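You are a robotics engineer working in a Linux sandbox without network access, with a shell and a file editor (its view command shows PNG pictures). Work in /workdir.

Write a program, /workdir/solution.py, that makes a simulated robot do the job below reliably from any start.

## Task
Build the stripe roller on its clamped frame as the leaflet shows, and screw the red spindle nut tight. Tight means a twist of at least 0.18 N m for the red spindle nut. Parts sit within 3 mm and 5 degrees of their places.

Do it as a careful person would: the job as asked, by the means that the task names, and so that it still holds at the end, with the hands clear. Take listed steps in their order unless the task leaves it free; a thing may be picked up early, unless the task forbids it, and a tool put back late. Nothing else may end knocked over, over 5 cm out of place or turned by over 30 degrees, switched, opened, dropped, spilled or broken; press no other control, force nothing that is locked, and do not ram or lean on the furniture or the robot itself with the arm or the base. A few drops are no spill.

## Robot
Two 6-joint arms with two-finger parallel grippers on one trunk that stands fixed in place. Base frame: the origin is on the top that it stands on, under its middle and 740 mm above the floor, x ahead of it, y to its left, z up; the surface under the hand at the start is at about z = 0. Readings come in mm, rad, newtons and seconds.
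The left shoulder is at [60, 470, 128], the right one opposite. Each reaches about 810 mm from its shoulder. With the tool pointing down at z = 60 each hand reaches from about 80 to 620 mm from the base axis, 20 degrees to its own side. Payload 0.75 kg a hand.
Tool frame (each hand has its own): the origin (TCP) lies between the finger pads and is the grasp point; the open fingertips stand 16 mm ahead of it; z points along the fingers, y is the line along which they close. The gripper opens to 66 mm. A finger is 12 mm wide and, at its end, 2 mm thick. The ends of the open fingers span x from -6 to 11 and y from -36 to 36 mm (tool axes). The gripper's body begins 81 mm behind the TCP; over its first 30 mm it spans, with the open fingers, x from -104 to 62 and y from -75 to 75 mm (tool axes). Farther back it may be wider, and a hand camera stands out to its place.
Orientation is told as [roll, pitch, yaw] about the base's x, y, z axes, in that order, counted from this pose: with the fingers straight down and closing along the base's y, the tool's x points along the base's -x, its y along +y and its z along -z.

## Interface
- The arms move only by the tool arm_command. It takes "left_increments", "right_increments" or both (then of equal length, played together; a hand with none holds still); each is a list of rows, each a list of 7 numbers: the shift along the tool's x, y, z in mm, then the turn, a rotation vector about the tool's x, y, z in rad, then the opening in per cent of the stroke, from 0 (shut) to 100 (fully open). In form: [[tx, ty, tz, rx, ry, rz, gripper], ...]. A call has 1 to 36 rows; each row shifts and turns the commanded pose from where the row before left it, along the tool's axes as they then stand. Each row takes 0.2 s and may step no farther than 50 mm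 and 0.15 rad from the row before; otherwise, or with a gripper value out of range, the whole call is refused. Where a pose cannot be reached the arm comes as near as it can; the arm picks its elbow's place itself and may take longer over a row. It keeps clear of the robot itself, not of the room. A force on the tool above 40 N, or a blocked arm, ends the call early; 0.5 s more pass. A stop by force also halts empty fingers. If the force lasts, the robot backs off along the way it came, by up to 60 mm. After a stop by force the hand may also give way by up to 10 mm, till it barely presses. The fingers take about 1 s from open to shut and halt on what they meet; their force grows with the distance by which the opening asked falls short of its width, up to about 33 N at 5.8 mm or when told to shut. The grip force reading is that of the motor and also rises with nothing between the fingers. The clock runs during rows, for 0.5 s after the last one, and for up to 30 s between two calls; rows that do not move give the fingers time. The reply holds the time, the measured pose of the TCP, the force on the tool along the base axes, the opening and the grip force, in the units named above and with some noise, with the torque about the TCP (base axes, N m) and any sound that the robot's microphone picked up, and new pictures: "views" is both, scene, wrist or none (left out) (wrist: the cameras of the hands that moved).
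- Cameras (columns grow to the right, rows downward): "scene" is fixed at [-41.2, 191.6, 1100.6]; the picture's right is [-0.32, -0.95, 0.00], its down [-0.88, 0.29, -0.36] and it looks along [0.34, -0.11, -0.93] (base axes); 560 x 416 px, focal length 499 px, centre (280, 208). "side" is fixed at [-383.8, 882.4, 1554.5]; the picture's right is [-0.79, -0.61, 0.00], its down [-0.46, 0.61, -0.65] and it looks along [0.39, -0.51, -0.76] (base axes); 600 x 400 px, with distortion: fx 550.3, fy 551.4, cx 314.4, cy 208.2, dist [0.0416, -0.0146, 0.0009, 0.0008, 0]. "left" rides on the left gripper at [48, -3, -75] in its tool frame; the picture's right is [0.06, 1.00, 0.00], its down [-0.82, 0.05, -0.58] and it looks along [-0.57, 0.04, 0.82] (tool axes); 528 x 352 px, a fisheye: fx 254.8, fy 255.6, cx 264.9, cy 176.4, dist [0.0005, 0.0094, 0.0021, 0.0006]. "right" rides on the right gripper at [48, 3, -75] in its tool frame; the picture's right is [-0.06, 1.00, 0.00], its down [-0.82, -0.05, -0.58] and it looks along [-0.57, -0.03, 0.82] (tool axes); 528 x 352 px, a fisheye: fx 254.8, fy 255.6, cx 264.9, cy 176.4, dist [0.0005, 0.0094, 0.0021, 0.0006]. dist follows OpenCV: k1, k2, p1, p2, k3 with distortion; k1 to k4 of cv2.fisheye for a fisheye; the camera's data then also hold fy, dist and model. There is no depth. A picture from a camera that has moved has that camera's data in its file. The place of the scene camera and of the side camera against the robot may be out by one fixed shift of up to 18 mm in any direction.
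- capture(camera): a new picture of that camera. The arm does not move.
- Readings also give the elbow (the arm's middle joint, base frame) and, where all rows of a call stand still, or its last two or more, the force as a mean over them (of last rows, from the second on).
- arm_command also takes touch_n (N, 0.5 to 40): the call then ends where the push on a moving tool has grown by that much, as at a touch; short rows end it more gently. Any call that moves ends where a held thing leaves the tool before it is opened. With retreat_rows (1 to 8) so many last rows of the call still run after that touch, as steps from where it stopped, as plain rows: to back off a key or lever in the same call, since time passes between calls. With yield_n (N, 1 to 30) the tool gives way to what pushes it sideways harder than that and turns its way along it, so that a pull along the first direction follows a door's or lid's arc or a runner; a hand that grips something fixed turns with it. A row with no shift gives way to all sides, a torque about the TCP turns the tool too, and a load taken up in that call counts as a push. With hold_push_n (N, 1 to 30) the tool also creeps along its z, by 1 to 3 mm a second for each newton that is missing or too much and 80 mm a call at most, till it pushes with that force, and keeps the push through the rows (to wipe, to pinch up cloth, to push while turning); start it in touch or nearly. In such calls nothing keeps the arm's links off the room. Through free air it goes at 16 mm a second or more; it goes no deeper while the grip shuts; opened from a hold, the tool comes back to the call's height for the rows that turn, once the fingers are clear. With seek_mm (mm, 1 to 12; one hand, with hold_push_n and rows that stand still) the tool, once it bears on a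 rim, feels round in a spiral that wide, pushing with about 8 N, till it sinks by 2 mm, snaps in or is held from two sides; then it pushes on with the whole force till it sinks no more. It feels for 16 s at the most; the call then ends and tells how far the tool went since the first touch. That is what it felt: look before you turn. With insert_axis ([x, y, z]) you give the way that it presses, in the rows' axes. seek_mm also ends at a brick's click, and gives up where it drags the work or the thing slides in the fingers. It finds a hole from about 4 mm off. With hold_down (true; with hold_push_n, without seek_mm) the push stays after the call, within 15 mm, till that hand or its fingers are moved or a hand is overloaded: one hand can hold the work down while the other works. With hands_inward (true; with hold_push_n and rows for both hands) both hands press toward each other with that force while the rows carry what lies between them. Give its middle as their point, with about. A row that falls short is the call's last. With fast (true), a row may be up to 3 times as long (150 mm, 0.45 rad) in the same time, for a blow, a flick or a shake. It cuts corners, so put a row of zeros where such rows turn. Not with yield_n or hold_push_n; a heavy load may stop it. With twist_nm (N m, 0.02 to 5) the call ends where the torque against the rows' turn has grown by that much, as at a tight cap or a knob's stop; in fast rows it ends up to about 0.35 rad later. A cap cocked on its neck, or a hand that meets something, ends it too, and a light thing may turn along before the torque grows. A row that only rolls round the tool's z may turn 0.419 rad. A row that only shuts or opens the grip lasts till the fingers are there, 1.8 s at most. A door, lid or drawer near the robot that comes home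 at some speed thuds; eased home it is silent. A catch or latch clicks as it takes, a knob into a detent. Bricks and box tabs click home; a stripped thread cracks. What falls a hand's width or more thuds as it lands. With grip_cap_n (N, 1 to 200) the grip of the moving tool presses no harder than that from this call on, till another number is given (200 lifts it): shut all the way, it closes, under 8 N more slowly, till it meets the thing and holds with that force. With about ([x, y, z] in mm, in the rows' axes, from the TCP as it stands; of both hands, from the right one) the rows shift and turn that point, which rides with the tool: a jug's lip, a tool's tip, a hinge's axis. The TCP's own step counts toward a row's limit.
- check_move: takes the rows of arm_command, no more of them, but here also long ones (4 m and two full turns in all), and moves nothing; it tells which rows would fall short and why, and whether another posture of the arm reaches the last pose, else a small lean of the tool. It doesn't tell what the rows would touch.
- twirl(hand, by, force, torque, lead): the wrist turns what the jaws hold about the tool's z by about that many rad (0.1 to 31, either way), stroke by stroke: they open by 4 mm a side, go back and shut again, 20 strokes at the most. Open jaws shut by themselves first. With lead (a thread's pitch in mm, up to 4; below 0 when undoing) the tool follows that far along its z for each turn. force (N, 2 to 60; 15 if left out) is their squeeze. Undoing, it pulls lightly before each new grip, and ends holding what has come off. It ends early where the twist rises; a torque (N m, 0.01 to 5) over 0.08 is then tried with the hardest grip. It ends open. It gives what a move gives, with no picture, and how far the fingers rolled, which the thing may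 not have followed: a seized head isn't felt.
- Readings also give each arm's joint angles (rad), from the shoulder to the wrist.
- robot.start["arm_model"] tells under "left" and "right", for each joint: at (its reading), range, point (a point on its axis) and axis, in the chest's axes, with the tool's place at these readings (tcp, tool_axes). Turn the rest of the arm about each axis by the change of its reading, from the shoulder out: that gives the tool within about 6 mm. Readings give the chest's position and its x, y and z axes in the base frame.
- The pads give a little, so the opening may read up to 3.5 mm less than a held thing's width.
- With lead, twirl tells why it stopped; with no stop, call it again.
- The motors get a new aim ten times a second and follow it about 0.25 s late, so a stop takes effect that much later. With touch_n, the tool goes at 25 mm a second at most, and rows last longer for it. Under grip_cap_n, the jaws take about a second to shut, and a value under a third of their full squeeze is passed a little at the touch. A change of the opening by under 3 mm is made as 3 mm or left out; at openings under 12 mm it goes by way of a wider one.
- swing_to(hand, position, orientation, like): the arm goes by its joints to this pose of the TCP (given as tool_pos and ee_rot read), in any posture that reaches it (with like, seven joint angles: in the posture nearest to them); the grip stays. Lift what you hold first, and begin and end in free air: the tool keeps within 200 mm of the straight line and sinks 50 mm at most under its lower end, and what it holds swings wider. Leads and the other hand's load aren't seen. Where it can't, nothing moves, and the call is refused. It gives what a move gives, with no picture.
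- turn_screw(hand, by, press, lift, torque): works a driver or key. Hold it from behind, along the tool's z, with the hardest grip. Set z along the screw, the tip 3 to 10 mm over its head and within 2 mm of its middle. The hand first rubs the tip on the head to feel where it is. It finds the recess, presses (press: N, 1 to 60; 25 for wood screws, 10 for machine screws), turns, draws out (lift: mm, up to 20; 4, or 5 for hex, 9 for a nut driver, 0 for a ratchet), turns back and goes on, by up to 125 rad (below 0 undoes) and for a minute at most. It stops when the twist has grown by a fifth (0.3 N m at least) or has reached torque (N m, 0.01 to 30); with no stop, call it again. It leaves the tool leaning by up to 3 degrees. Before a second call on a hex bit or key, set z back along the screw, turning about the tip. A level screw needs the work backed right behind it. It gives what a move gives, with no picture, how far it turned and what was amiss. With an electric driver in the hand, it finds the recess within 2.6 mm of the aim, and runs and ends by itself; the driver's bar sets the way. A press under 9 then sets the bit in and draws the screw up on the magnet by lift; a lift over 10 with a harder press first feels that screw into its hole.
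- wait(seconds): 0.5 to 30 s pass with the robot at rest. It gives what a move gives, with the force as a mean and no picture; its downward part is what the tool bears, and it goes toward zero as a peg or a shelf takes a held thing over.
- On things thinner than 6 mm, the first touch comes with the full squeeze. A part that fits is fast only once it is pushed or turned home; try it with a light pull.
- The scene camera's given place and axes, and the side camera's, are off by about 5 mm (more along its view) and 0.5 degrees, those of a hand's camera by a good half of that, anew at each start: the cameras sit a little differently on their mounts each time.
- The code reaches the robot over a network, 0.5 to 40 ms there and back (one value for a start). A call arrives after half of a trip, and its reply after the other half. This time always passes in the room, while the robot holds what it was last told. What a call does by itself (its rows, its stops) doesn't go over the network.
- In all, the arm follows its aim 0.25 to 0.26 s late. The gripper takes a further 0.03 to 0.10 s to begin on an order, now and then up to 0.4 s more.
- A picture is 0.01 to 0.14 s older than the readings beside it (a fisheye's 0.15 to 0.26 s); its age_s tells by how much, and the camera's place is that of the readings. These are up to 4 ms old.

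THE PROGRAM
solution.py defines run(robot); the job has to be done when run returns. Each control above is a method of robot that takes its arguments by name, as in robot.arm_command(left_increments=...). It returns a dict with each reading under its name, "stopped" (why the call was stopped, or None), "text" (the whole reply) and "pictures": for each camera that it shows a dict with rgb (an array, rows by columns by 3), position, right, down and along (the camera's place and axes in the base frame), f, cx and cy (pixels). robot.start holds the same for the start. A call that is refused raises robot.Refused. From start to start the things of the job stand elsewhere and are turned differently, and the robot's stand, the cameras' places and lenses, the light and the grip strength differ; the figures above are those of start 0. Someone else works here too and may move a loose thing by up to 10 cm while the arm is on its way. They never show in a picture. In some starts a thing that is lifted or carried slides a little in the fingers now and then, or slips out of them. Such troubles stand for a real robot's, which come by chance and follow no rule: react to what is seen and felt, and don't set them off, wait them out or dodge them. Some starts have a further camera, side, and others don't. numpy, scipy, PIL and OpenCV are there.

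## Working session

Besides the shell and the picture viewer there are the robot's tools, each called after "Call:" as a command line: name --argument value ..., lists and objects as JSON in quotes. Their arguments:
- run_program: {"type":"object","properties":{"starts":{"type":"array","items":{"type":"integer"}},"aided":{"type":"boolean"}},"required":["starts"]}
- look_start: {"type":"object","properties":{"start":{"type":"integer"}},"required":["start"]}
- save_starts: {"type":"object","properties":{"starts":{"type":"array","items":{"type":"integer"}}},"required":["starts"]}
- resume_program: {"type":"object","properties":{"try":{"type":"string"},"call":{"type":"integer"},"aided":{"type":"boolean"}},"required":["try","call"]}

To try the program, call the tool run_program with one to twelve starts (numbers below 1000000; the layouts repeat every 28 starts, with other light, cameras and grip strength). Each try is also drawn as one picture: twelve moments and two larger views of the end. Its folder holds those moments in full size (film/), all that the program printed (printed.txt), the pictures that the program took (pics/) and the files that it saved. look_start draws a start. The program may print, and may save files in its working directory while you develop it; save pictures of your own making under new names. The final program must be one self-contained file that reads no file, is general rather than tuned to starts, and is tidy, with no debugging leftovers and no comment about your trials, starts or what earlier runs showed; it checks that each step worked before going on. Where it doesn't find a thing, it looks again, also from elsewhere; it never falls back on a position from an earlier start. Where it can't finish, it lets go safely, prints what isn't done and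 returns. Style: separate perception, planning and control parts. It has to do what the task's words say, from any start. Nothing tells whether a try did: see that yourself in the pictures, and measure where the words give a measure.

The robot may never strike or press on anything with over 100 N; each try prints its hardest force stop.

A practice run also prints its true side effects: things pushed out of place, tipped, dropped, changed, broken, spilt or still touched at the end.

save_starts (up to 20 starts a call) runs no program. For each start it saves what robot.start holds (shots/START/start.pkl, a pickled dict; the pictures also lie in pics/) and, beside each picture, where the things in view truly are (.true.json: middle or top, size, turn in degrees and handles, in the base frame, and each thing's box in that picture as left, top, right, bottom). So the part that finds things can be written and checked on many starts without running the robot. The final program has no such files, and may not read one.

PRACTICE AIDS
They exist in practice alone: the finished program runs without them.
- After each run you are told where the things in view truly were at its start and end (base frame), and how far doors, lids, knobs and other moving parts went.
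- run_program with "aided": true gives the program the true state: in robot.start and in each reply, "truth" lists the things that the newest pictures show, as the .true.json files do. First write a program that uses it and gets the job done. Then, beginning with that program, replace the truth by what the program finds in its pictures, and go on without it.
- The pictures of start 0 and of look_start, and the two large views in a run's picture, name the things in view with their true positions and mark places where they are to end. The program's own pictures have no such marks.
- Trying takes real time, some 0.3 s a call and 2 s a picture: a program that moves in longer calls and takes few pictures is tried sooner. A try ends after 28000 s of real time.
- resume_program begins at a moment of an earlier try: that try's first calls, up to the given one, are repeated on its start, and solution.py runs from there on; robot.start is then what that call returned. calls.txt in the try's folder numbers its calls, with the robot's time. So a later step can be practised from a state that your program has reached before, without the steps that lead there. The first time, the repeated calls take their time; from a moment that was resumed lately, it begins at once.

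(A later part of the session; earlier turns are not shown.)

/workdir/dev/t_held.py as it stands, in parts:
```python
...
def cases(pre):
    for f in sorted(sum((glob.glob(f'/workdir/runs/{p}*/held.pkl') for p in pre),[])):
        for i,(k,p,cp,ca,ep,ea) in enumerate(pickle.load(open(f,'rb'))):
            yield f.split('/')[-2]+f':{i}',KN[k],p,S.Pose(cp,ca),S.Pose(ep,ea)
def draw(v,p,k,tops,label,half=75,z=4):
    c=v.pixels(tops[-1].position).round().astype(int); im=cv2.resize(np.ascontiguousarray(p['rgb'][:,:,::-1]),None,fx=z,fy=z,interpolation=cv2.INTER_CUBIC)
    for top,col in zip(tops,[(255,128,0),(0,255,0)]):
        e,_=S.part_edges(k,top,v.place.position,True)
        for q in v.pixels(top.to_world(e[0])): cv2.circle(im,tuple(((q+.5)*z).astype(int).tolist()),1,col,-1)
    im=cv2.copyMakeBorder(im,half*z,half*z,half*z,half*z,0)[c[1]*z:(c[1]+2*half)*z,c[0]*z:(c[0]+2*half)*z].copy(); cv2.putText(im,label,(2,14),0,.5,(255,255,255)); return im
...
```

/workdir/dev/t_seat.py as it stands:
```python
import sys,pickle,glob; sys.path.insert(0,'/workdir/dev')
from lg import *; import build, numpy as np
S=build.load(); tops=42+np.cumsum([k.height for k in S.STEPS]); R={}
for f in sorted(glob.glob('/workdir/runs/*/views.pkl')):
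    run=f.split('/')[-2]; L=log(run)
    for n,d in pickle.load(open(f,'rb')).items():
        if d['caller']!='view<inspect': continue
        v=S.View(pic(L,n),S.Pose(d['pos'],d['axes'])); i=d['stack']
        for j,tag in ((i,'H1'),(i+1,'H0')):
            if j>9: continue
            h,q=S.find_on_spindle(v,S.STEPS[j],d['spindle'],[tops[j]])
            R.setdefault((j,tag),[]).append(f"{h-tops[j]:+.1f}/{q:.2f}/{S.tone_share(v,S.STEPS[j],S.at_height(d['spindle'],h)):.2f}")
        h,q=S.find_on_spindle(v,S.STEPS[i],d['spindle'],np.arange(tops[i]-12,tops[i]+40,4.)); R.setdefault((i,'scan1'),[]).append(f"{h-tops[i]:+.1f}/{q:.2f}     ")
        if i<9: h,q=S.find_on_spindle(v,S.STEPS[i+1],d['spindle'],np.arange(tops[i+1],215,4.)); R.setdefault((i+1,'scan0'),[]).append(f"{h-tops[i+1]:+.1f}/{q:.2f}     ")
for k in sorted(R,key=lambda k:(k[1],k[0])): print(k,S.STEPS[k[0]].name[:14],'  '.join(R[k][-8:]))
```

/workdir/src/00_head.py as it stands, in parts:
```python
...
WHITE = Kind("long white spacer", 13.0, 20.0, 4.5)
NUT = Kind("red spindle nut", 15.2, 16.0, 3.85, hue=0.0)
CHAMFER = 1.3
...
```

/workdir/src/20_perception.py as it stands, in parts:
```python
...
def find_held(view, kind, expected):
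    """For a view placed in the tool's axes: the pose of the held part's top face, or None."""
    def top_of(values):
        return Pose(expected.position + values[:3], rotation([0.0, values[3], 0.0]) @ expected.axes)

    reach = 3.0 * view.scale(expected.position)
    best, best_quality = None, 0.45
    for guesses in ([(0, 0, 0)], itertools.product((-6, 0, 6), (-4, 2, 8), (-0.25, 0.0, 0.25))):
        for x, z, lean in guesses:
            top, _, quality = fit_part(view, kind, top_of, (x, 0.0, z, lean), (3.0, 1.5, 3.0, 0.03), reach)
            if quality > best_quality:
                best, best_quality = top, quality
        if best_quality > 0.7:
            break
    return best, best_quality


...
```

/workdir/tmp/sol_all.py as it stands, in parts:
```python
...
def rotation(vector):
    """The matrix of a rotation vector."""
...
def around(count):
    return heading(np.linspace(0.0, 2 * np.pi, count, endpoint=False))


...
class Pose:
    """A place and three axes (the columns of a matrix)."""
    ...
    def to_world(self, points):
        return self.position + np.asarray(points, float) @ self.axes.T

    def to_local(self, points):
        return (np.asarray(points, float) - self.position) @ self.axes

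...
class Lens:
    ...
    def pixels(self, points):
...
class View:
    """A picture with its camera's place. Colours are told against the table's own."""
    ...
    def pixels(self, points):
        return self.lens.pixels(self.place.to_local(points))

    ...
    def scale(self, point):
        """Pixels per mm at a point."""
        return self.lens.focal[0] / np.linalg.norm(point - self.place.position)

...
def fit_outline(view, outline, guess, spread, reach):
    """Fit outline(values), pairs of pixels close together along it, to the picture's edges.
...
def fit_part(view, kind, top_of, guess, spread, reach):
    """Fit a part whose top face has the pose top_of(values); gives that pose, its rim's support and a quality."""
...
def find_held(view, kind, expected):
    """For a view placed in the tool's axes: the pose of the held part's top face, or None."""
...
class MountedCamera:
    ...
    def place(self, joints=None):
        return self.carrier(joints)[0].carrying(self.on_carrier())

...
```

```bash
cd /workdir && cat dev/t_held.py dev/wrap.py dev/build.py dev/ed.py dev/lg.py; ls dev runs | head -120
```

```text
import sys,pickle,glob,cv2; sys.path.insert(0,'/workdir/dev'); import numpy as np, build; S=build.load()
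np.set_printoptions(precision=1,suppress=True,linewidth=200)
KN={k.name:k for k in S.KINDS}
def cases(pre):
    for f in sorted(sum((glob.glob(f'/workdir/runs/{p}*/held.pkl') for p in pre),[])):
        for i,(k,p,cp,ca,ep,ea) in enumerate(pickle.load(open(f,'rb'))):
            yield f.split('/')[-2]+f':{i}',KN[k],p,S.Pose(cp,ca),S.Pose(ep,ea)
def draw(v,p,k,tops,label,half=75,z=4):
    c=v.pixels(tops[-1].position).round().astype(int); im=cv2.resize(np.ascontiguousarray(p['rgb'][:,:,::-1]),None,fx=z,fy=z,interpolation=cv2.INTER_CUBIC)
    for top,col in zip(tops,[(255,128,0),(0,255,0)]):
        e,_=S.part_edges(k,top,v.place.position,True)
        for q in v.pixels(top.to_world(e[0])): cv2.circle(im,tuple(((q+.5)*z).astype(int).tolist()),1,col,-1)
    im=cv2.copyMakeBorder(im,half*z,half*z,half*z,half*z,0)[c[1]*z:(c[1]+2*half)*z,c[0]*z:(c[0]+2*half)*z].copy(); cv2.putText(im,label,(2,14),0,.5,(255,255,255)); return im
if __name__=='__main__':
    ims=[]
    for name,k,p,cam,e in cases(['020']):
        if k not in (S.NUT,S.YELLOW): continue
        v=S.View(p,cam); top,q=S.find_held(v,k,e)
        d=top.position-e.position; a=np.degrees(top.axes[0,2]-e.axes[0,2])
        if abs(a)>6 or d[2]>5: ims.append(cv2.resize(draw(v,p,k,[e,top],f'{name} {d} {a:.0f} q{q:.2f}',*((60,4) if k is S.NUT else (100,3))),(480,480)))
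    ims=ims[:6]; ims+= [0*ims[0]]*(6-len(ims)); cv2.imwrite('/workdir/tmp/v.png',np.vstack([np.hstack(ims[:3]),np.hstack(ims[3:6])]))

# ======== development wrapper
import sys as _sys, pickle as _pk, signal as _sg, time as _tm, traceback as _tb, os as _os
np.set_printoptions(precision=2, suppress=True, linewidth=200)
_plain_run = run
REPLAY = None
class _Log:
    def __init__(s, robot):
        s.r = robot; s.Refused = robot.Refused; s.start = robot.start; s.old = []
        if REPLAY:
            old = _pk.load(open(REPLAY[0], 'rb')); s.start = old[0][2]; s.old = old[1:REPLAY[1] + 1]
        s.log = [('start', {}, s.start)]
    def __getattr__(s, name):
        def call(**kw):
            if s.old:
                n, k, r = s.old.pop(0)
                if n != name: print('REPLAY MISMATCH', len(s.log), n, name)
            else:
                r = getattr(s.r, name)(**kw)
            s.log.append((name, kw, r))
            side = kw.get('hand') or ('left' if 'left_increments' in kw else 'right')
            if 't' in r and name != 'capture':
                opts = {k: v for k, v in kw.items() if 'increments' not in k}
                odd = {k: v for k, v in r.items() if not k.startswith(('left_', 'right_', 'chest', 'stopped', 'stops so', 'hardest')) and 'joints allow' not in k and k not in ('t', 'text', 'pictures', 'stopped', 'truth')}
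                print(f" #{len(s.log)-1} t{r['t']:.0f} {side[0]} n{len(kw.get(side+'_increments', []))} {r[side+'_tool_pos']} op{r[side+'_opening']} g{r[side+'_finger_force']} F{r[side+'_ft_force']} Tz{r[side+'_wrist_torque'][2]}", opts or '', r['stopped'] or '', odd or '')
            else:
                print(f" #{len(s.log)-1} pic {kw.get('camera')}")
            return r
        return call
def _trace(cls, name, show):
    f = getattr(cls, name) if cls else globals()[name]
    def g(*a, **k):
        r = f(*a, **k)
        try:
            t = show(r, *a, **k)
            if t: print('   ', name, t)
        except Exception as e: print('trace error', name, repr(e))
        return r
    if cls: setattr(cls, name, g)
    else: globals()[name] = g
def _short(k): return k.name.split()[1 if k not in (ORANGE, NUT) else 0]
_trace(Hand, 'slide', lambda r, h, *a, **k: f"miss {h.miss()[:3]} {np.degrees(h.miss()[3:])} trim {h.trim[:3]} z {h.pose().position[2]:.1f}")
_trace(World, 'note_roughly', lambda r, *a: f"{r} pairs")
_trace(Job, 'survey', lambda r, j: f"{j.world.layout}\n" + ' '.join(f"{_short(p.kind)}{p.top[:2].round(1)}q{p.quality:.2f}" for p in j.world.parts) + ''.join(f"\n {s} {m.errors[:3]} {np.degrees(m.errors[3:])}" for s, m in j.world.arms.items()))
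_trace(World, 'note_spindle', lambda r, w, j, xy: f"{xy}")
_trace(Job, 'choose', lambda r, j, kind: f"== {kind.name} {r[0].top} {r[1].side} tilt {r[1].tilt} room {r[1].room:.1f} open {r[1].opening}")
_trace(None, 'find_held', lambda r, v, kind, e: f"expected {e.position} {np.degrees(e.axes[:2, 2])} " + (f"got {r[0].position} {np.degrees(r[0].axes[:2, 2])} q{r[1]:.2f}" if r[0] else 'NONE'))
_trace(Job, 'enter', lambda r, j, k: f"underside {j.right.underside() - j.world.spindle()}")
_trace(Job, 'height_on_spindle', lambda r, j, k, e: f"seated {k.name} {r if r is None else round(r - e, 1)}")
_trace(Job, 'wind_nut', lambda r, j, i: f"wound {r:.2f} idle {i:.2f}")
_trace(Job, 'run_nut_down', lambda r, j: f"wound in {r} strokes")
VIEWS, HELD, _LOG = {}, [], []
def _keep_view(v, w, c, j, p):
    L = _LOG[0].log; n = max(i for i in range(len(L)) if any(q is p for q in L[i][2].get('pictures', {}).values())); f = _sys._getframe(2)
    VIEWS[n] = dict(pos=v.place.position, axes=v.place.axes, parts=[(q.kind.name, q.top.copy()) for q in w.parts], stack=len(w.stack), spindle=w.spindle() if w.spindle_seen else None, layout=(w.layout.frame and (w.layout.frame.middle, w.layout.frame.yaw), [(l.middle, l.yaw) for l in w.layout.leaflets]), caller=f.f_code.co_name + '<' + f.f_back.f_code.co_name)
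_trace(World, 'view', _keep_view)
_trace(None, 'find_held', lambda r, v, kind, e: HELD.append((kind.name, list(_LOG[0].log[-1][2]['pictures'].values())[0], v.place.position, v.place.axes, e.position.copy(), e.axes.copy())))
def _alarm(*a): raise TimeoutError('watchdog')
def run(robot):
    import sys, io
    _sg.signal(_sg.SIGALRM, _alarm); _sg.alarm(WATCHDOG)
    log = _Log(robot); _LOG[:] = [log]; t0 = _tm.time(); out = sys.stdout; sys.stdout = open('trace.txt', 'w', buffering=1)
    try:
        _plain_run(log)
    except Exception:
        print('CRASH', _tb.format_exc()[-700:].replace('\n', ' | '))
    finally:
        _sg.alarm(0); _pk.dump(log.log, open('log.pkl', 'wb')); _pk.dump(VIEWS, open('views.pkl', 'wb')); _pk.dump(HELD, open('held.pkl', 'wb')); sys.stdout.close(); sys.stdout = out
        for line in open('trace.txt'):
            if not line.startswith((' ', 'stroke')) and 'q0.' not in line or 'leant' in line or 'wound' in line: print(line.rstrip()[-260:] if not line.startswith('CRASH') else line)
        print('real', round(_tm.time() - t0), 'cpu', round(_tm.process_time()))
WATCHDOG = 6000
import glob,sys
def source(): return ''.join(open(f).read() for f in sorted(glob.glob('/workdir/src/*.py')))
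def load():
    import types; m=types.ModuleType('sol'); sys.modules['sol']=m; open('/workdir/tmp/sol_all.py','w').write(source()); exec(compile(source(),'/workdir/tmp/sol_all.py','exec'),m.__dict__); return m
if __name__=='__main__':
    extra=''.join(open(f).read() for f in sys.argv[1:])
    open('/workdir/solution.py','w').write(source().rstrip('\n')+'\n'+extra); compile(open('/workdir/solution.py').read(),'s','exec')
def sub(p,*pairs):
    p='/workdir/'+p; s=open(p).read()
    for a,b in pairs:
        assert s.count(a)==1,(p,a,s.count(a)); s=s.replace(a,b)
    open(p,'w').write(s)
def between(p,a,b,new):
    p='/workdir/'+p; s=open(p).read(); i=s.index(a); j=s.index(b,i) if b else len(s)
    open(p,'w').write(s[:i]+new+s[j:])
import pickle
def log(run): return pickle.load(open(f'/workdir/runs/{run}/log.pkl','rb'))
def pic(L,n): return list(L[n][2]['pictures'].values())[0]
dev:
an.py
build.py
dry.py
dry2.py
e1.py
e2.py
e3.py
e4.py
ed.py
explib.py
fric.py
held_data.py
kfit.py
kfit2.py
kin.py
lg.py
mont.py
obs.py
p1.py
plot.py
replay.py
show_tp.py
t_fix.py
t_guard.py
t_guardfit.py
t_guardfit2.py
t_held.py
t_leaf.py
t_parts.py
t_plan.py
t_seat.py
t_slide.py
t_views.py
t_wall.py
t_wall2.py
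t_wall3.py
wrap.py
x1.py
x2.py

runs:
003_start25
004_start0
005_start0
005_start12
005_start25
009_start28
009_start56
010_start0
011_start0
011_start19
012_start19
013_start19
014_start0
014_start19
014_start2
014_start7
015_start1
015_start10
015_start11
015_start16
015_start21
015_start23
015_start24
015_start26
015_start27
015_start3
015_start4
015_start5
016_start4
017_start4
018_start4
019_start4
020_start101
020_start102
020_start104
020_start11
020_start4
020_start90
020_start92
020_start93
020_start96
020_start97
020_start98
020_start99
```

```bash
cd /workdir && cat > dev/t_nut.py <<'E'
import sys; sys.path.insert(0,'/workdir/dev')
from t_held import *
ims=[]
for name,k,p,cam,e in cases(['020','015']):
    if k is not S.NUT: continue
    v=S.View(p,cam)
    def top_of(values): return S.Pose(e.position + values[:3], S.rotation([0.0, values[3], 0.0]) @ e.axes)
    reach=3.0*v.scale(e.position)
    t0,_,q0=S.fit_part(v,k,top_of,(0,0,0,0),(3.0,1.5,3.0,0.03),reach)
    top,q=S.find_held(v,k,e)
    print(name, 'exp',e.position,'first',t0.position-e.position,f'{np.degrees(t0.axes[0,2]-e.axes[0,2]):.1f} q{q0:.2f}','final',top.position-e.position,f'{np.degrees(top.axes[0,2]-e.axes[0,2]):.1f} q{q:.2f}')
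    if len(ims)<6 and abs(np.degrees(top.axes[0,2]-e.axes[0,2]))>5: ims.append(cv2.resize(draw(v,p,k,[t0,top],name,50,5),(500,500)))
ims+= [0*ims[0]]*(6-len(ims)); cv2.imwrite('/workdir/tmp/v.png',np.vstack([np.hstack(ims[:3]),np.hstack(ims[3:6])]))
E
python3 dev/t_nut.py
```

```text
015_start1:10 exp [4.6 0.  4.1] first [ 3.3  0.2 -7.1] 0.4 q0.64 final [ 1.8  0.  -3.3] -0.5 q0.74
015_start1:11 exp [3.5 0.  3.2] first [ 0.5  0.2 -2.4] -1.0 q0.73 final [ 0.5  0.2 -2.4] -1.0 q0.73
015_start10:12 exp [3.4 0.  2.2] first [-0.1  0.1 -0.1] 1.2 q0.73 final [-0.1  0.1 -0.1] 1.2 q0.73
015_start16:14 exp [3.4 0.  0.9] first [ 0.4  0.3 -0.8] -0.6 q0.76 final [ 0.4  0.3 -0.8] -0.6 q0.76
015_start21:11 exp [4.9 0.  3.9] first [ 3.5  0.3 -6.8] -0.4 q0.72 final [ 3.5  0.3 -6.8] -0.4 q0.72
015_start21:12 exp [1.4 0.  2.1] first [ 0.8  0.1 -1.6] -0.2 q0.75 final [ 0.8  0.1 -1.6] -0.2 q0.75
015_start23:9 exp [4.9 0.  3.5] first [ 3.   0.6 -4.7] -0.4 q0.72 final [ 3.   0.6 -4.7] -0.4 q0.72
015_start23:10 exp [2.5 0.  2.2] first [-0.2  0.2 -1. ] -0.3 q0.70 final [-0.2  0.2 -1. ] -0.3 q0.70
015_start24:13 exp [4.1 0.  0.6] first [ 1.  -0.1 -1.4] 3.2 q0.61 final [ 0.5  0.1 -0.7] 3.1 q0.80
015_start24:14 exp [2.  0.  1.8] first [ 1.  -0.1 -2.2] 2.8 q0.68 final [-1.6 -0.1 -1.5] -8.2 q0.74
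015_start26:12 exp [2.6 0.  1.8] first [ 0.5 -0.  -1. ] 2.3 q0.64 final [-1.9 -0.1 -1. ] -9.7 q0.71
015_start27:12 exp [2.5 0.  0.7] first [ 0.8  0.1 -1.5] 2.7 q0.68 final [ 0.4  0.1 -1.5] 0.8 q0.75
015_start3:14 exp [3. 0. 2.] first [ 1.5  0.1 -1.4] 1.2 q0.60 final [-1.2 -0.  -0.5] -9.3 q0.69
015_start5:12 exp [0.1 0.  4.1] first [-3.2  0.1  4.2] 0.0 q0.56 final [-4.3 -0.3  4.5] -4.7 q0.69
015_start5:13 exp [2.5 0.  0.9] first [ 0.8 -0.1 -0.4] 2.6 q0.71 final [ 0.8 -0.1 -0.4] 2.6 q0.71
020_start101:12 exp [2.1 0.  4.1] first [ 0.8 -0.1 -0.2] -0.0 q0.73 final [ 0.8 -0.1 -0.2] -0.0 q0.73
020_start102:13 exp [2.7 0.  0.9] first [ 0.2  0.2 -2.2] 1.8 q0.62 final [-1.9  0.1 -1.8] -9.0 q0.70
020_start104:11 exp [3.9 0.  2.3] first [ 0.  -0.1 -1.5] 1.0 q0.67 final [-1.7 -0.1 -1.8] -9.3 q0.75
020_start11:13 exp [3.8 0.  3.8] first [ 2.7  0.3 -4.5] 2.5 q0.69 final [ 1.7  0.2 -2.1] 12.1 q0.76
020_start11:14 exp [1.7 0.  1.5] first [ 1.4  0.3 -1.2] 1.9 q0.67 final [ 1.1  0.3 -0.6] 2.1 q0.74
020_start4:13 exp [3.4 0.  2.8] first [ 1.2  0.5 -1. ] 1.7 q0.66 final [ 1.2  0.5 -1. ] 1.7 q0.66
020_start4:14 exp [3.9 0.  4.5] first [-0.2  0.1 -0.5] 0.6 q0.79 final [-0.2  0.1 -0.5] 0.6 q0.79
020_start90:12 exp [1.7 0.  1.8] first [ 2.   0.1 -3.3] 1.9 q0.72 final [ 2.   0.1 -3.3] 1.9 q0.72
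020_start92:11 exp [2.7 0.  1.9] first [-0.9 -0.2  0.3] -0.4 q0.76 final [-0.9 -0.2  0.3] -0.4 q0.76
020_start93:10 exp [2.7 0.  1.5] first [ 1.2  0.2 -2.7] 2.0 q0.63 final [-1.2  0.  -2.4] -9.5 q0.74
020_start96:11 exp [4.2 0.  2.3] first [-0.2 -0.1 -1.1] -1.6 q0.74 final [-0.2 -0.1 -1.1] -1.6 q0.74
020_start97:13 exp [2.4 0.  1.8] first [-0.2  0.1 -2.6] -0.9 q0.74 final [-0.2  0.1 -2.6] -0.9 q0.74
020_start98:12 exp [3.7 0.  3.4] first [ 1.  -0.1 -1.5] -0.0 q0.77 final [ 1.  -0.1 -1.5] -0.0 q0.77
020_start99:11 exp [2.2 0.  1.7] first [ 0.5  0.  -3.1] 0.4 q0.72 final [ 0.5  0.  -3.1] 0.4 q0.72
```

View /workdir/tmp/v.png

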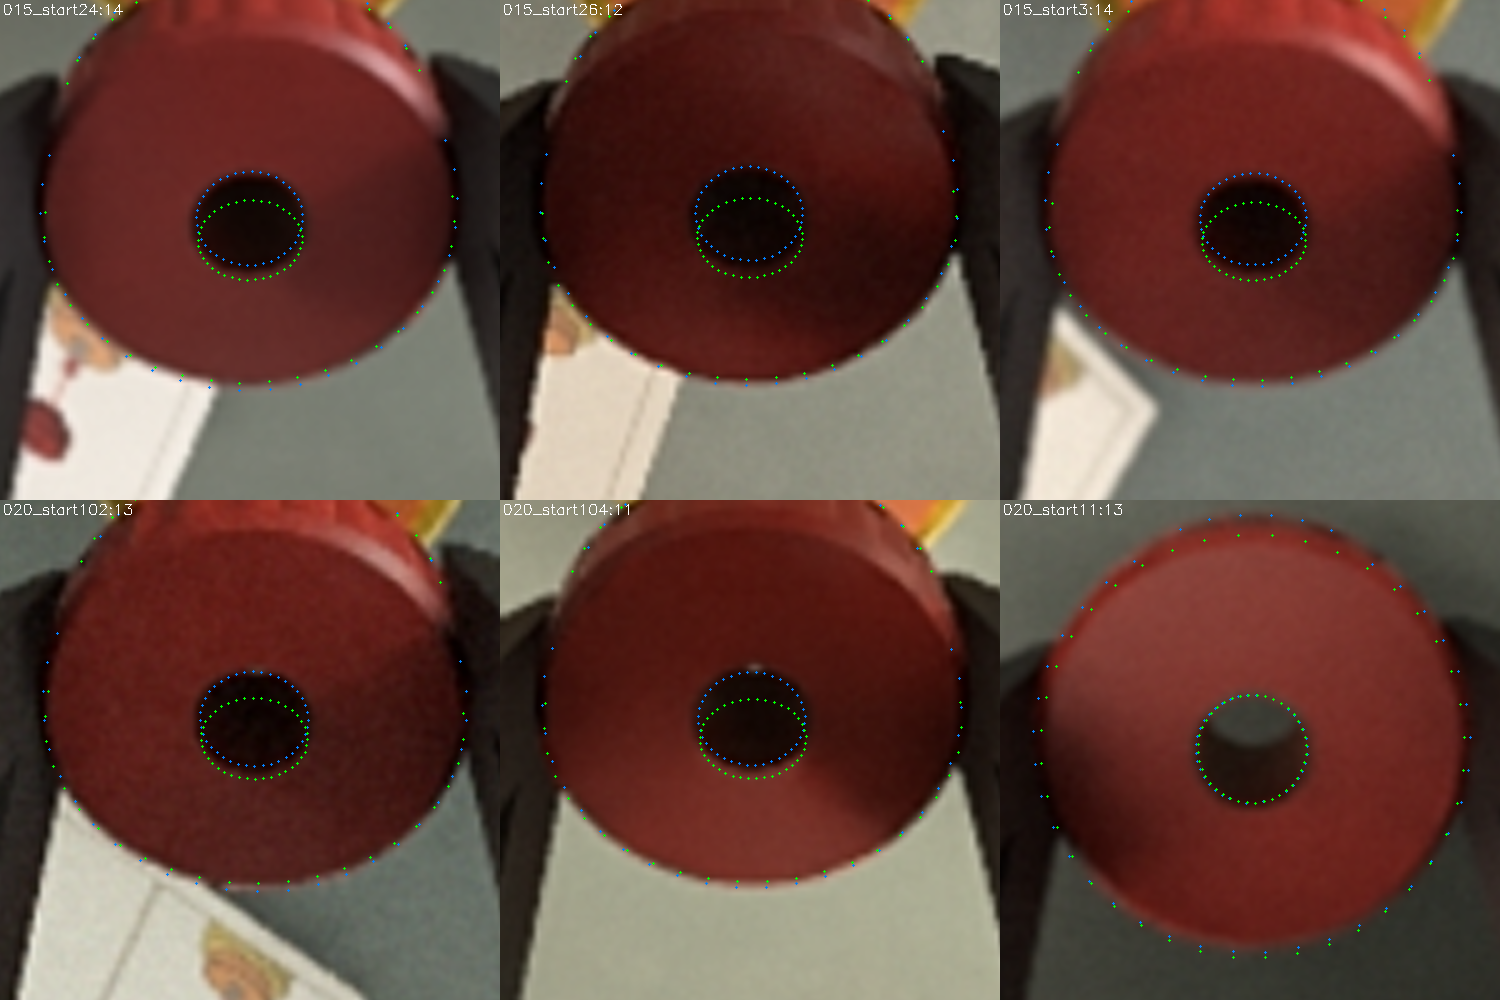

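```bash
cd /workdir && cat > dev/t_nut2.py <<'E'
import sys; sys.path.insert(0,'/workdir/dev')
from t_held import *
import itertools
np.set_printoptions(precision=2)
data=[(name,k,p,cam,e) for name,k,p,cam,e in cases(['020','015']) if k is S.NUT]
res=[]
for name,k,p,cam,e in data:
    v=S.View(p,cam)
    if abs(e.axes[0,2])>0.15: continue
    def top_of(values): return S.Pose(e.position + values[:3], S.rotation([0.0, values[3], 0.0]) @ e.axes)
    reach=3.0*v.scale(e.position)
    t0,_,q0=S.fit_part(v,k,top_of,(0,0,0,0),(3.0,1.5,3.0,0.03),reach)
    sp=S.around(60); near=(sp@t0.to_local(v.place.position)>1.3*k.radius)[:,None]
    def outline(val):
        x,y,z,lean,bd,br,ud,ld=val
        pts=np.vstack([np.where(near,sp*k.radius-ld*S.UP,sp*k.radius-ud*S.UP),sp*br-bd*S.UP])
        pts=np.stack([pts,pts@S.rotation(0.01*S.UP).T])
        return v.pixels(top_of(val[:4]).to_world(pts))
    g=np.r_[t0.position-e.position,0,0.5,3.85,1.3,14.7]
    f=S.fit_outline(v,outline,g,(2,1,2,0.02,1,0.5,0.01,1.5),4.0)
    print(name,f.values[:3],np.degrees(f.values[3]).round(1),f.values[4:],f.support.reshape(2,-1).mean(1)); res.append(f.values)
print(np.median(res,0),np.std(res,0))
E
python3 dev/t_nut2.py
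```

```text
015_start1:11 [ 0.    0.1  -1.26] -0.1 [ 1.09  4.3   1.3  15.2 ] [0.7  0.85]
015_start10:12 [-0.58  0.13  0.21] 0.6 [ 0.98  4.22  1.3  13.95] [0.72 0.9 ]
015_start16:14 [ 0.53  0.22 -0.86] 0.4 [ 1.17  4.14  1.3  14.11] [0.78 0.75]
015_start21:12 [ 0.63  0.07 -1.13] 0.4 [ 1.07  4.23  1.3  14.26] [0.82 0.8 ]
015_start23:10 [ 0.28  0.26 -1.46] 0.5 [ 0.98  4.2   1.3  12.9 ] [0.74 0.8 ]
015_start24:13 [-0.26  0.   -0.27] 0.3 [ 1.22  4.27  1.3  13.8 ] [0.79 0.98]
015_start24:14 [-0.57 -0.17 -0.72] 0.3 [ 1.46  4.27  1.3  14.  ] [0.81 0.97]
015_start26:12 [-0.53 -0.15 -0.32] 0.6 [ 1.43  4.32  1.3  13.93] [0.79 0.91]
015_start27:12 [-0.34 -0.04 -0.48] -0.4 [ 1.15  4.26  1.3  14.2 ] [0.76 0.98]
015_start3:14 [ 0.14 -0.07  0.1 ] 0.5 [ 1.02  4.19  1.3  14.01] [0.73 0.96]
015_start5:13 [ 0.02 -0.17  0.25] -0.1 [ 0.96  4.27  1.3  14.04] [0.77 0.94]
020_start101:12 [ 0.67 -0.    0.17] 0.4 [ 0.94  4.11  1.3  13.97] [0.69 0.86]
020_start102:13 [-1.17 -0.02 -0.57] 0.3 [ 1.39  4.31  1.3  14.4 ] [0.7  0.95]
020_start104:11 [ 0.08 -0.04 -1.84] 0.7 [ 1.33  4.23  1.3  13.1 ] [0.81 0.92]
020_start11:14 [0.27 0.23 0.06] 0.3 [ 1.15  4.23  1.3  13.87] [0.78 0.96]
020_start4:14 [-0.46  0.13 -0.19] 0.3 [ 1.2   4.22  1.3  13.73] [0.81 0.89]
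020_start90:12 [ 1.42  0.22 -3.01] 0.8 [ 1.06  4.22  1.3  14.4 ] [0.65 0.93]
020_start92:11 [-1.15 -0.19  1.1 ] -0.3 [ 1.11  4.33  1.3  14.59] [0.74 0.86]
020_start93:10 [-0.08 -0.01 -1.34] 0.0 [ 1.21  4.33  1.3  14.68] [0.74 0.95]
020_start96:11 [-0.04 -0.17 -0.54] -0.3 [ 0.64  4.21  1.3  14.9 ] [0.75 0.83]
020_start97:13 [-0.52 -0.01 -1.73] -0.4 [ 1.27  4.32  1.3  15.39] [0.72 0.88]
020_start98:12 [ 0.88 -0.05 -1.38] 0.6 [ 1.39  4.18  1.3  14.31] [0.75 0.75]
020_start99:11 [ 0.13  0.04 -2.66] -0.0 [ 1.25  4.27  1.3  14.85] [0.77 0.81]
[ 0.   -0.01 -0.57  0.01  1.15  4.23  1.3  14.11] [0.6  0.14 0.96 0.01 0.19 0.06 0.   0.57]
```

```bash
cd /workdir && cat dev/t_parts.py dev/t_views.py | head -60; (time python3 dev/t_views.py 020 | tail -15) 2>&1
```

```text
import sys,pickle,json,time; sys.path.insert(0,'/workdir/dev')
import numpy as np, cv2
cv2.setNumThreads(1)
from build import load
S=load()
def one(s):
    st=pickle.load(open(f'/workdir/shots/{s}/start.pkl','rb')); out=[]
    p=st['pictures']['scene']; v=S.View(p,S.told_place(p)); lay=S.Layout(S.find_frame([v]),S.find_leaflets([v]))
    for cn in ('scene','right','left'):
        p=st['pictures'][cn]; v=S.View(p,S.told_place(p)); t=time.time(); F=S.find_parts(v,lay); dt=time.time()-t
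        T=[t for t in json.load(open(f'/workdir/shots/{s}/pics/000_{cn}.true.json'))['things'] if 'box' in t and t['name'] in [k.name for k in S.KINDS]]
        used=set()
        for f in F:
            px=v.pixels(f.top); m=[i for i,t in enumerate(T) if t['name']==f.kind.name and t['box'][0]<px[0]<t['box'][2] and t['box'][1]<px[1]<t['box'][3]]
            used|=set(m); out.append((s,cn,'hit' if m else 'false',f.kind.name,px,f.contrast,f.quality,f.top,(f.top[:2]-T[m[0]]['centre'][:2]) if m else None,dt))
        for i,t in enumerate(T):
            b=t['box']; px=np.array([b[0]+b[2],b[1]+b[3]])/2
            if i not in used and v.inside(px,8) and S.distance_xy(t['centre'],v.place.position)<1.3*v.place.position[2]: out.append((s,cn,'miss',t['name'],px,0,0,np.array(t['centre']),None,dt))
    return out
if __name__=='__main__':
    from multiprocessing import Pool
    R=sum(Pool(2).map(one,range(int(sys.argv[1]),int(sys.argv[2]))),[]); pickle.dump(R,open('/workdir/tmp/tp.pkl','wb'))
    print('time',np.mean([r[-1] for r in R]))
    for cn in ('scene','right','left'):
        for k in S.KINDS:
            g=lambda w:[r for r in R if r[1]==cn and r[2]==w and r[3]==k.name]
            pc=lambda X,i,q:np.percentile([r[i] for r in X],q).round(2) if X else ''
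            print(cn,k.name[-12:],'hit',len(g('hit')),'miss',len(g('miss')),'false',len(g('false')),'| c',pc(g('hit'),5,[0,5,50]),'q',pc(g('hit'),6,[0,5,50]),'| false c',pc(g('false'),5,[50,100]),'q',pc(g('false'),6,[50,100]))
"""find_parts on all logged views: sightings that match no known part, and near parts missed."""
import sys,pickle,glob; sys.path.insert(0,'/workdir/dev')
from lg import *; import build, numpy as np, cv2
cv2.setNumThreads(1)
np.set_printoptions(precision=1,suppress=True,linewidth=200)
S=build.load()
def one(f):
    run=f.split('/')[-2]; L=log(run); out=[]
    for n,d in pickle.load(open(f,'rb')).items():
        if not d['caller'].startswith('note<') or d['spindle'] is None: continue
        v=S.View(pic(L,n),S.Pose(d['pos'],d['axes'])); lay=S.Layout(S.Footprint(*d['layout'][0]),[S.Footprint(*l) for l in d['layout'][1]])
        F=S.find_parts(v,lay)
        for s in F:
            if not any(k==s.kind.name and S.distance_xy(t,s.top)<6 for k,t in d['parts']): out.append(f'{run} {n} {d["caller"]} NEW {s.kind.name} {s.top} c{s.contrast:.2f} q{s.quality:.2f} stack{d["stack"]}')
        if d['caller']=='note<pick':
            k,t=min(d['parts'],key=lambda p:np.linalg.norm(v.pixels(p[1])-[265,125]))
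            if not any(k==s.kind.name and S.distance_xy(t,s.top)<6 for s in F): out.append(f'{run} {n} MISS {k} {t}')
    return out
if __name__=='__main__':
    from multiprocessing import Pool
    for o in Pool(2).map(one,sorted(glob.glob('/workdir/runs/%s*/views.pkl'%sys.argv[1]))): print('\n'.join(o))

020_start4 34 note<pick NEW narrow blue ring [ 182.3 -223.4   13. ] c0.74 q0.46 stack0
020_start4 34 MISS narrow blue ring [ 200.4 -179.5   13. ]

020_start92 142 note<pick NEW narrow blue ring [ 335.5 -504.6   13. ] c0.86 q0.76 stack5
020_start92 142 MISS narrow blue ring [ 298.6 -467.9   13. ]
020_start92 144 note<pick NEW narrow blue ring [ 354.4 -521.7   13. ] c0.83 q0.69 stack5
020_start92 144 MISS narrow blue ring [ 335.5 -504.6   13. ]
020_start92 174 note<set_aside NEW short black spacer [230.7 -84.8  10. ] c0.48 q0.30 stack6


020_start97 204 note<set_aside NEW short black spacer [249.4 -27.2  10. ] c0.58 q0.29 stack7
020_start98 35 note<pick NEW orange end disc [131.1 -70.1  10. ] c0.88 q0.90 stack0
020_start98 35 MISS orange end disc [ 110.8 -119.5   10. ]


real	0m6.135s
user	0m9.860s
sys	0m1.370s
```

```bash
cd /workdir && python3 dev/t_parts.py 0 40 | grep nut; python3 dev/t_seat.py 2>&1 | tail -8; sed -i 's/NUT = Kind("red spindle nut", 15.2, 16.0, 3.85, hue=0.0)/NUT = Kind("red spindle nut", 15.2, 16.0, 4.2, hue=0.0)/' src/00_head.py; echo ---; python3 dev/t_parts.py 0 40 | grep nut;  python3 dev/t_seat.py 2>&1 | tail -8; python3 dev/t_nut.py
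```

```text
scene  spindle nut hit 39 miss 1 false 2 | c [0.8  0.85 0.92] q [0.62 0.79 0.93] | false c [0.59 0.59] q [0.53 0.54]
right  spindle nut hit 22 miss 1 false 0 | c [0.88 0.88 0.91] q [0.74 0.75 0.91] | false c  q 
left  spindle nut hit 4 miss 0 false 0 | c [0.82 0.82 0.85] q [0.61 0.65 0.86] | false c  q 
(2, 'scan1') short black sp -5.6/0.61       -0.2/0.56       -3.5/0.59       +0.2/0.61     
(3, 'scan1') narrow blue ri +0.4/0.51       -0.4/0.63       +0.2/0.64       -1.5/0.77     
(4, 'scan1') long white spa -0.3/0.52       +1.2/0.65       +0.8/0.61       -1.0/0.66     
(5, 'scan1') narrow blue ri -0.3/0.56       -0.1/0.70       +0.6/0.62       -1.4/0.71     
(6, 'scan1') short black sp +0.6/0.74       +0.6/0.68       +0.1/0.71     
(7, 'scan1') wide yellow ri +0.4/0.76       -0.7/0.73       -1.6/0.77     
(8, 'scan1') orange end dis +1.0/0.71       -0.5/0.64       +0.2/0.75     
(9, 'scan1') red spindle nu +0.5/0.61       +0.7/0.76       +0.1/0.86     
---
scene  spindle nut hit 39 miss 1 false 4 | c [0.8  0.85 0.92] q [0.69 0.73 0.94] | false c [0.54 0.63] q [0.53 0.54]
right  spindle nut hit 22 miss 1 false 0 | c [0.88 0.89 0.92] q [0.68 0.75 0.92] | false c  q 
left  spindle nut hit 4 miss 0 false 0 | c [0.82 0.83 0.85] q [0.57 0.61 0.87] | false c  q 
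(2, 'scan1') short black sp -5.6/0.61       -0.2/0.56       -3.5/0.59       +0.2/0.61     
(3, 'scan1') narrow blue ri +0.4/0.51       -0.4/0.63       +0.2/0.64       -1.5/0.77     
(4, 'scan1') long white spa -0.3/0.52       +1.2/0.65       +0.8/0.61       -1.0/0.66     
(5, 'scan1') narrow blue ri -0.3/0.56       -0.1/0.70       +0.6/0.62       -1.4/0.71     
(6, 'scan1') short black sp +0.6/0.74       +0.6/0.68       +0.1/0.71     
(7, 'scan1') wide yellow ri +0.4/0.76       -0.7/0.73       -1.6/0.77     
(8, 'scan1') orange end dis +1.0/0.71       -0.5/0.64       +0.2/0.75     
(9, 'scan1') red spindle nu +0.3/0.65       +0.7/0.77       -0.1/0.84     
015_start1:10 exp [4.6 0.  4.1] first [ 2.   0.2 -4.7] 0.5 q0.62 final [ 0.8  0.1 -3.1] -8.6 q0.81
015_start1:11 exp [3.5 0.  3.2] first [ 0.6  0.2 -2.1] 0.8 q0.75 final [ 0.6  0.2 -2.1] 0.8 q0.75
015_start10:12 exp [3.4 0.  2.2] first [-0.6  0.1  0.3] -0.3 q0.68 final [-1.6  0.1  0.1] -6.2 q0.74
015_start16:14 exp [3.4 0.  0.9] first [ 0.5  0.2 -0.6] 0.4 q0.76 final [ 0.5  0.2 -0.6] 0.4 q0.76
015_start21:11 exp [4.9 0.  3.9] first [ 2.   0.2 -3.8] -0.4 q0.72 final [ 2.   0.2 -3.8] -0.4 q0.72
015_start21:12 exp [1.4 0.  2.1] first [ 0.7  0.1 -1.3] 0.1 q0.78 final [ 0.7  0.1 -1.3] 0.1 q0.78
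015_start23:9 exp [4.9 0.  3.5] first [ 2.1  0.5 -3.2] -1.9 q0.67 final [ 1.6  0.4 -2.4] -1.6 q0.77
015_start23:10 exp [2.5 0.  2.2] first [-0.2  0.2 -0.6] 0.7 q0.65 final [-1.3  0.2 -1.4] -7.9 q0.75
015_start24:13 exp [4.1 0.  0.6] first [-0.   0.  -0.3] 1.1 q0.78 final [-0.   0.  -0.3] 1.1 q0.78
015_start24:14 exp [2.  0.  1.8] first [-0.2 -0.2 -0.9] 0.9 q0.70 final [-0.2 -0.2 -0.9] 0.9 q0.70
015_start26:12 exp [2.6 0.  1.8] first [-0.1 -0.1 -0.6] 0.9 q0.75 final [-0.1 -0.1 -0.6] 0.9 q0.75
015_start27:12 exp [2.5 0.  0.7] first [-0.  -0.  -0.8] 1.1 q0.71 final [-0.  -0.  -0.8] 1.1 q0.71
015_start3:14 exp [3. 0. 2.] first [ 0.1 -0.1  0.2] -0.2 q0.70 final [ 0.  -0.1  0.3] -0.1 q0.72
015_start5:12 exp [0.1 0.  4.1] first [-2.7 -0.2  3.2] -0.7 q0.60 final [-4.5 -0.3  5. ] -3.9 q0.73
015_start5:13 exp [2.5 0.  0.9] first [ 0.1 -0.2  0.3] 1.0 q0.74 final [ 0.1 -0.2  0.3] 1.0 q0.74
020_start101:12 exp [2.1 0.  4.1] first [ 0.4 -0.   0.6] -0.3 q0.70 final [ 0.4 -0.   0.5] -0.4 q0.74
020_start102:13 exp [2.7 0.  0.9] first [-0.3  0.1 -1.5] 0.7 q0.68 final [-0.5  0.1 -1.3] 0.8 q0.69
020_start104:11 exp [3.9 0.  2.3] first [-0.1 -0.1 -1.2] 1.2 q0.66 final [-1.1 -0.1 -1.7] -6.2 q0.80
020_start11:13 exp [3.8 0.  3.8] first [ 1.   0.3 -1.7] -0.3 q0.73 final [ 1.   0.3 -1.7] -0.3 q0.73
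020_start11:14 exp [1.7 0.  1.5] first [0.3 0.2 0.2] 0.4 q0.76 final [0.3 0.2 0.2] 0.4 q0.76
020_start4:13 exp [3.4 0.  2.8] first [ 0.6  0.3 -0.5] 0.2 q0.70 final [ 0.7  0.2 -0.7] 0.1 q0.76
020_start4:14 exp [3.9 0.  4.5] first [-0.5  0.1  0. ] 0.6 q0.81 final [-0.5  0.1  0. ] 0.6 q0.81
020_start90:12 exp [1.7 0.  1.8] first [ 1.3  0.2 -2.9] -0.4 q0.72 final [ 1.3  0.2 -2.9] -0.4 q0.72
020_start92:11 exp [2.7 0.  1.9] first [-0.6 -0.2  0.3] 1.3 q0.75 final [-0.6 -0.2  0.3] 1.3 q0.75
020_start93:10 exp [2.7 0.  1.5] first [ 0.6  0.  -2. ] 1.2 q0.70 final [ 0.6  0.  -2. ] 1.2 q0.70
020_start96:11 exp [4.2 0.  2.3] first [-0.  -0.2 -0.8] -0.3 q0.75 final [-0.  -0.2 -0.8] -0.3 q0.75
020_start97:13 exp [2.4 0.  1.8] first [ 0.1  0.  -2.5] 1.3 q0.74 final [ 0.1  0.  -2.5] 1.3 q0.74
020_start98:12 exp [3.7 0.  3.4] first [ 1.1 -0.  -1.3] 0.7 q0.76 final [ 1.1 -0.  -1.3] 0.7 q0.76
020_start99:11 exp [2.2 0.  1.7] first [ 0.5  0.  -3. ] 1.0 q0.79 final [ 0.5  0.  -3. ] 1.0 q0.79
```

```bash
cd /workdir && python3 - <<'E'
import sys; sys.path.insert(0,'dev'); from ed import *
sub('src/20_perception.py',("""            top, _, quality = fit_part(view, kind, top_of, (x, 0.0, z, lean), (3.0, 1.5, 3.0, 0.03), reach)
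            if quality > best_quality:""","""            top, _, quality = fit_part(view, kind, top_of, (x, 0.0, z, lean), (3.0, 1.5, 3.0, 0.03), reach)
            quality *= 1.0 - 0.8 * abs(lean)
            if quality > best_quality:"""))
E
python3 dev/t_nut.py | awk '{print $1, $(NF-5),$(NF-4),$(NF-3),$(NF-2),$(NF-1),$NF}' ; cat > /tmp/a.py <<'E'
import sys; sys.path.insert(0,'/workdir/dev')
from t_held import *
R={}
for name,k,p,cam,e in cases(['020','015']):
    v=S.View(p,cam); top,q=S.find_held(v,k,e)
    if top is None: print(name,'NONE'); continue
    a=np.degrees(top.axes[0,2]-e.axes[0,2]); R.setdefault(k.name,[]).append([*(top.position-e.position),a,100*q])
    if abs(a)>4: print(name,k.name,top.position-e.position,round(a),round(q,2))
for k,r in R.items(): print(k,len(r),np.mean(r,0),np.std(r,0),np.min(r,0)[-1])
E
python3 /tmp/a.py
```

```text
015_start1:10 0.6 0. -2. ] 0.4 q0.67
015_start1:11 [ 0.6 0.2 -2.1] 0.8 q0.75
015_start10:12 final [-0.9 0.1 0.7] -0.1 q0.74
015_start16:14 [ 0.5 0.2 -0.6] 0.4 q0.76
015_start21:11 [ 2. 0.2 -3.8] -0.4 q0.72
015_start21:12 [ 0.7 0.1 -1.3] 0.1 q0.78
015_start23:9 [ 1.6 0.4 -2.4] -1.6 q0.77
015_start23:10 final [-0.7 0.1 0.4] 0.6 q0.74
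015_start24:13 final [-0. 0. -0.3] 1.1 q0.78
015_start24:14 final [-0.2 -0.2 -0.9] 0.9 q0.70
015_start26:12 final [-0.1 -0.1 -0.6] 0.9 q0.75
015_start27:12 final [-0. -0. -0.8] 1.1 q0.71
015_start3:14 [ 0. -0.1 0.3] -0.1 q0.72
015_start5:12 final [-3. -0.2 3.8] -0.5 q0.63
015_start5:13 [ 0.1 -0.2 0.3] 1.0 q0.74
020_start101:12 [ 0.4 -0. 0.5] -0.4 q0.74
020_start102:13 final [-0.5 0.1 -1.3] 0.8 q0.69
020_start104:11 [ 0. -0.1 -1.4] 1.2 q0.68
020_start11:13 [ 1. 0.3 -1.7] -0.3 q0.73
020_start11:14 final [0.3 0.2 0.2] 0.4 q0.76
020_start4:13 [ 0.7 0.2 -0.7] 0.1 q0.76
020_start4:14 [-0.5 0.1 0. ] 0.6 q0.81
020_start90:12 [ 1.3 0.2 -2.9] -0.4 q0.72
020_start92:11 final [-0.6 -0.2 0.3] 1.3 q0.75
020_start93:10 0.6 0. -2. ] 1.2 q0.70
020_start96:11 final [-0. -0.2 -0.8] -0.3 q0.75
020_start97:13 [ 0.1 0. -2.5] 1.3 q0.74
020_start98:12 [ 1.1 -0. -1.3] 0.7 q0.76
020_start99:11 0.5 0. -3. ] 1.0 q0.79
020_start97:11 orange end disc [ 0.3 -0.  -1.4] 5 0.9
orange end disc 64 [ 0.4  0.  -0.5  1.3 83.5] [0.5 0.1 1.  1.2 5.1] 68.95584371822746
wide yellow ring 60 [-0.2  0.   0.9 -0.2 74.4] [0.5 0.1 1.8 0.3 5.3] 60.022162576203876
short black spacer 67 [ 0.4  0.  -1.1  0.2 77.9] [0.4 0.1 0.9 1.3 5.8] 59.53306440657178
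narrow blue ring 65 [-0.1  0.   0.3 -0.4 74.7] [0.5 0.1 1.2 0.8 6.1] 55.60558526764196
long white spacer 30 [ 0.8  0.1 -1.2  0.5 73.5] [0.7 0.1 1.4 0.9 8.3] 56.14638321795391
red spindle nut 29 [ 0.2  0.  -0.9  0.4 73.6] [0.9 0.1 1.5 0.7 3.7] 62.74587428447551Traceback (most recent call last):
  File "/workdir/dev/t_nut.py", line 13, in <module>
    ims+= [0*ims[0]]*(6-len(ims)); cv2.imwrite('/workdir/tmp/v.png',np.vstack([np.hstack(ims[:3]),np.hstack(ims[3:6])]))
             ~~~^^^
IndexError: list index out of range
```

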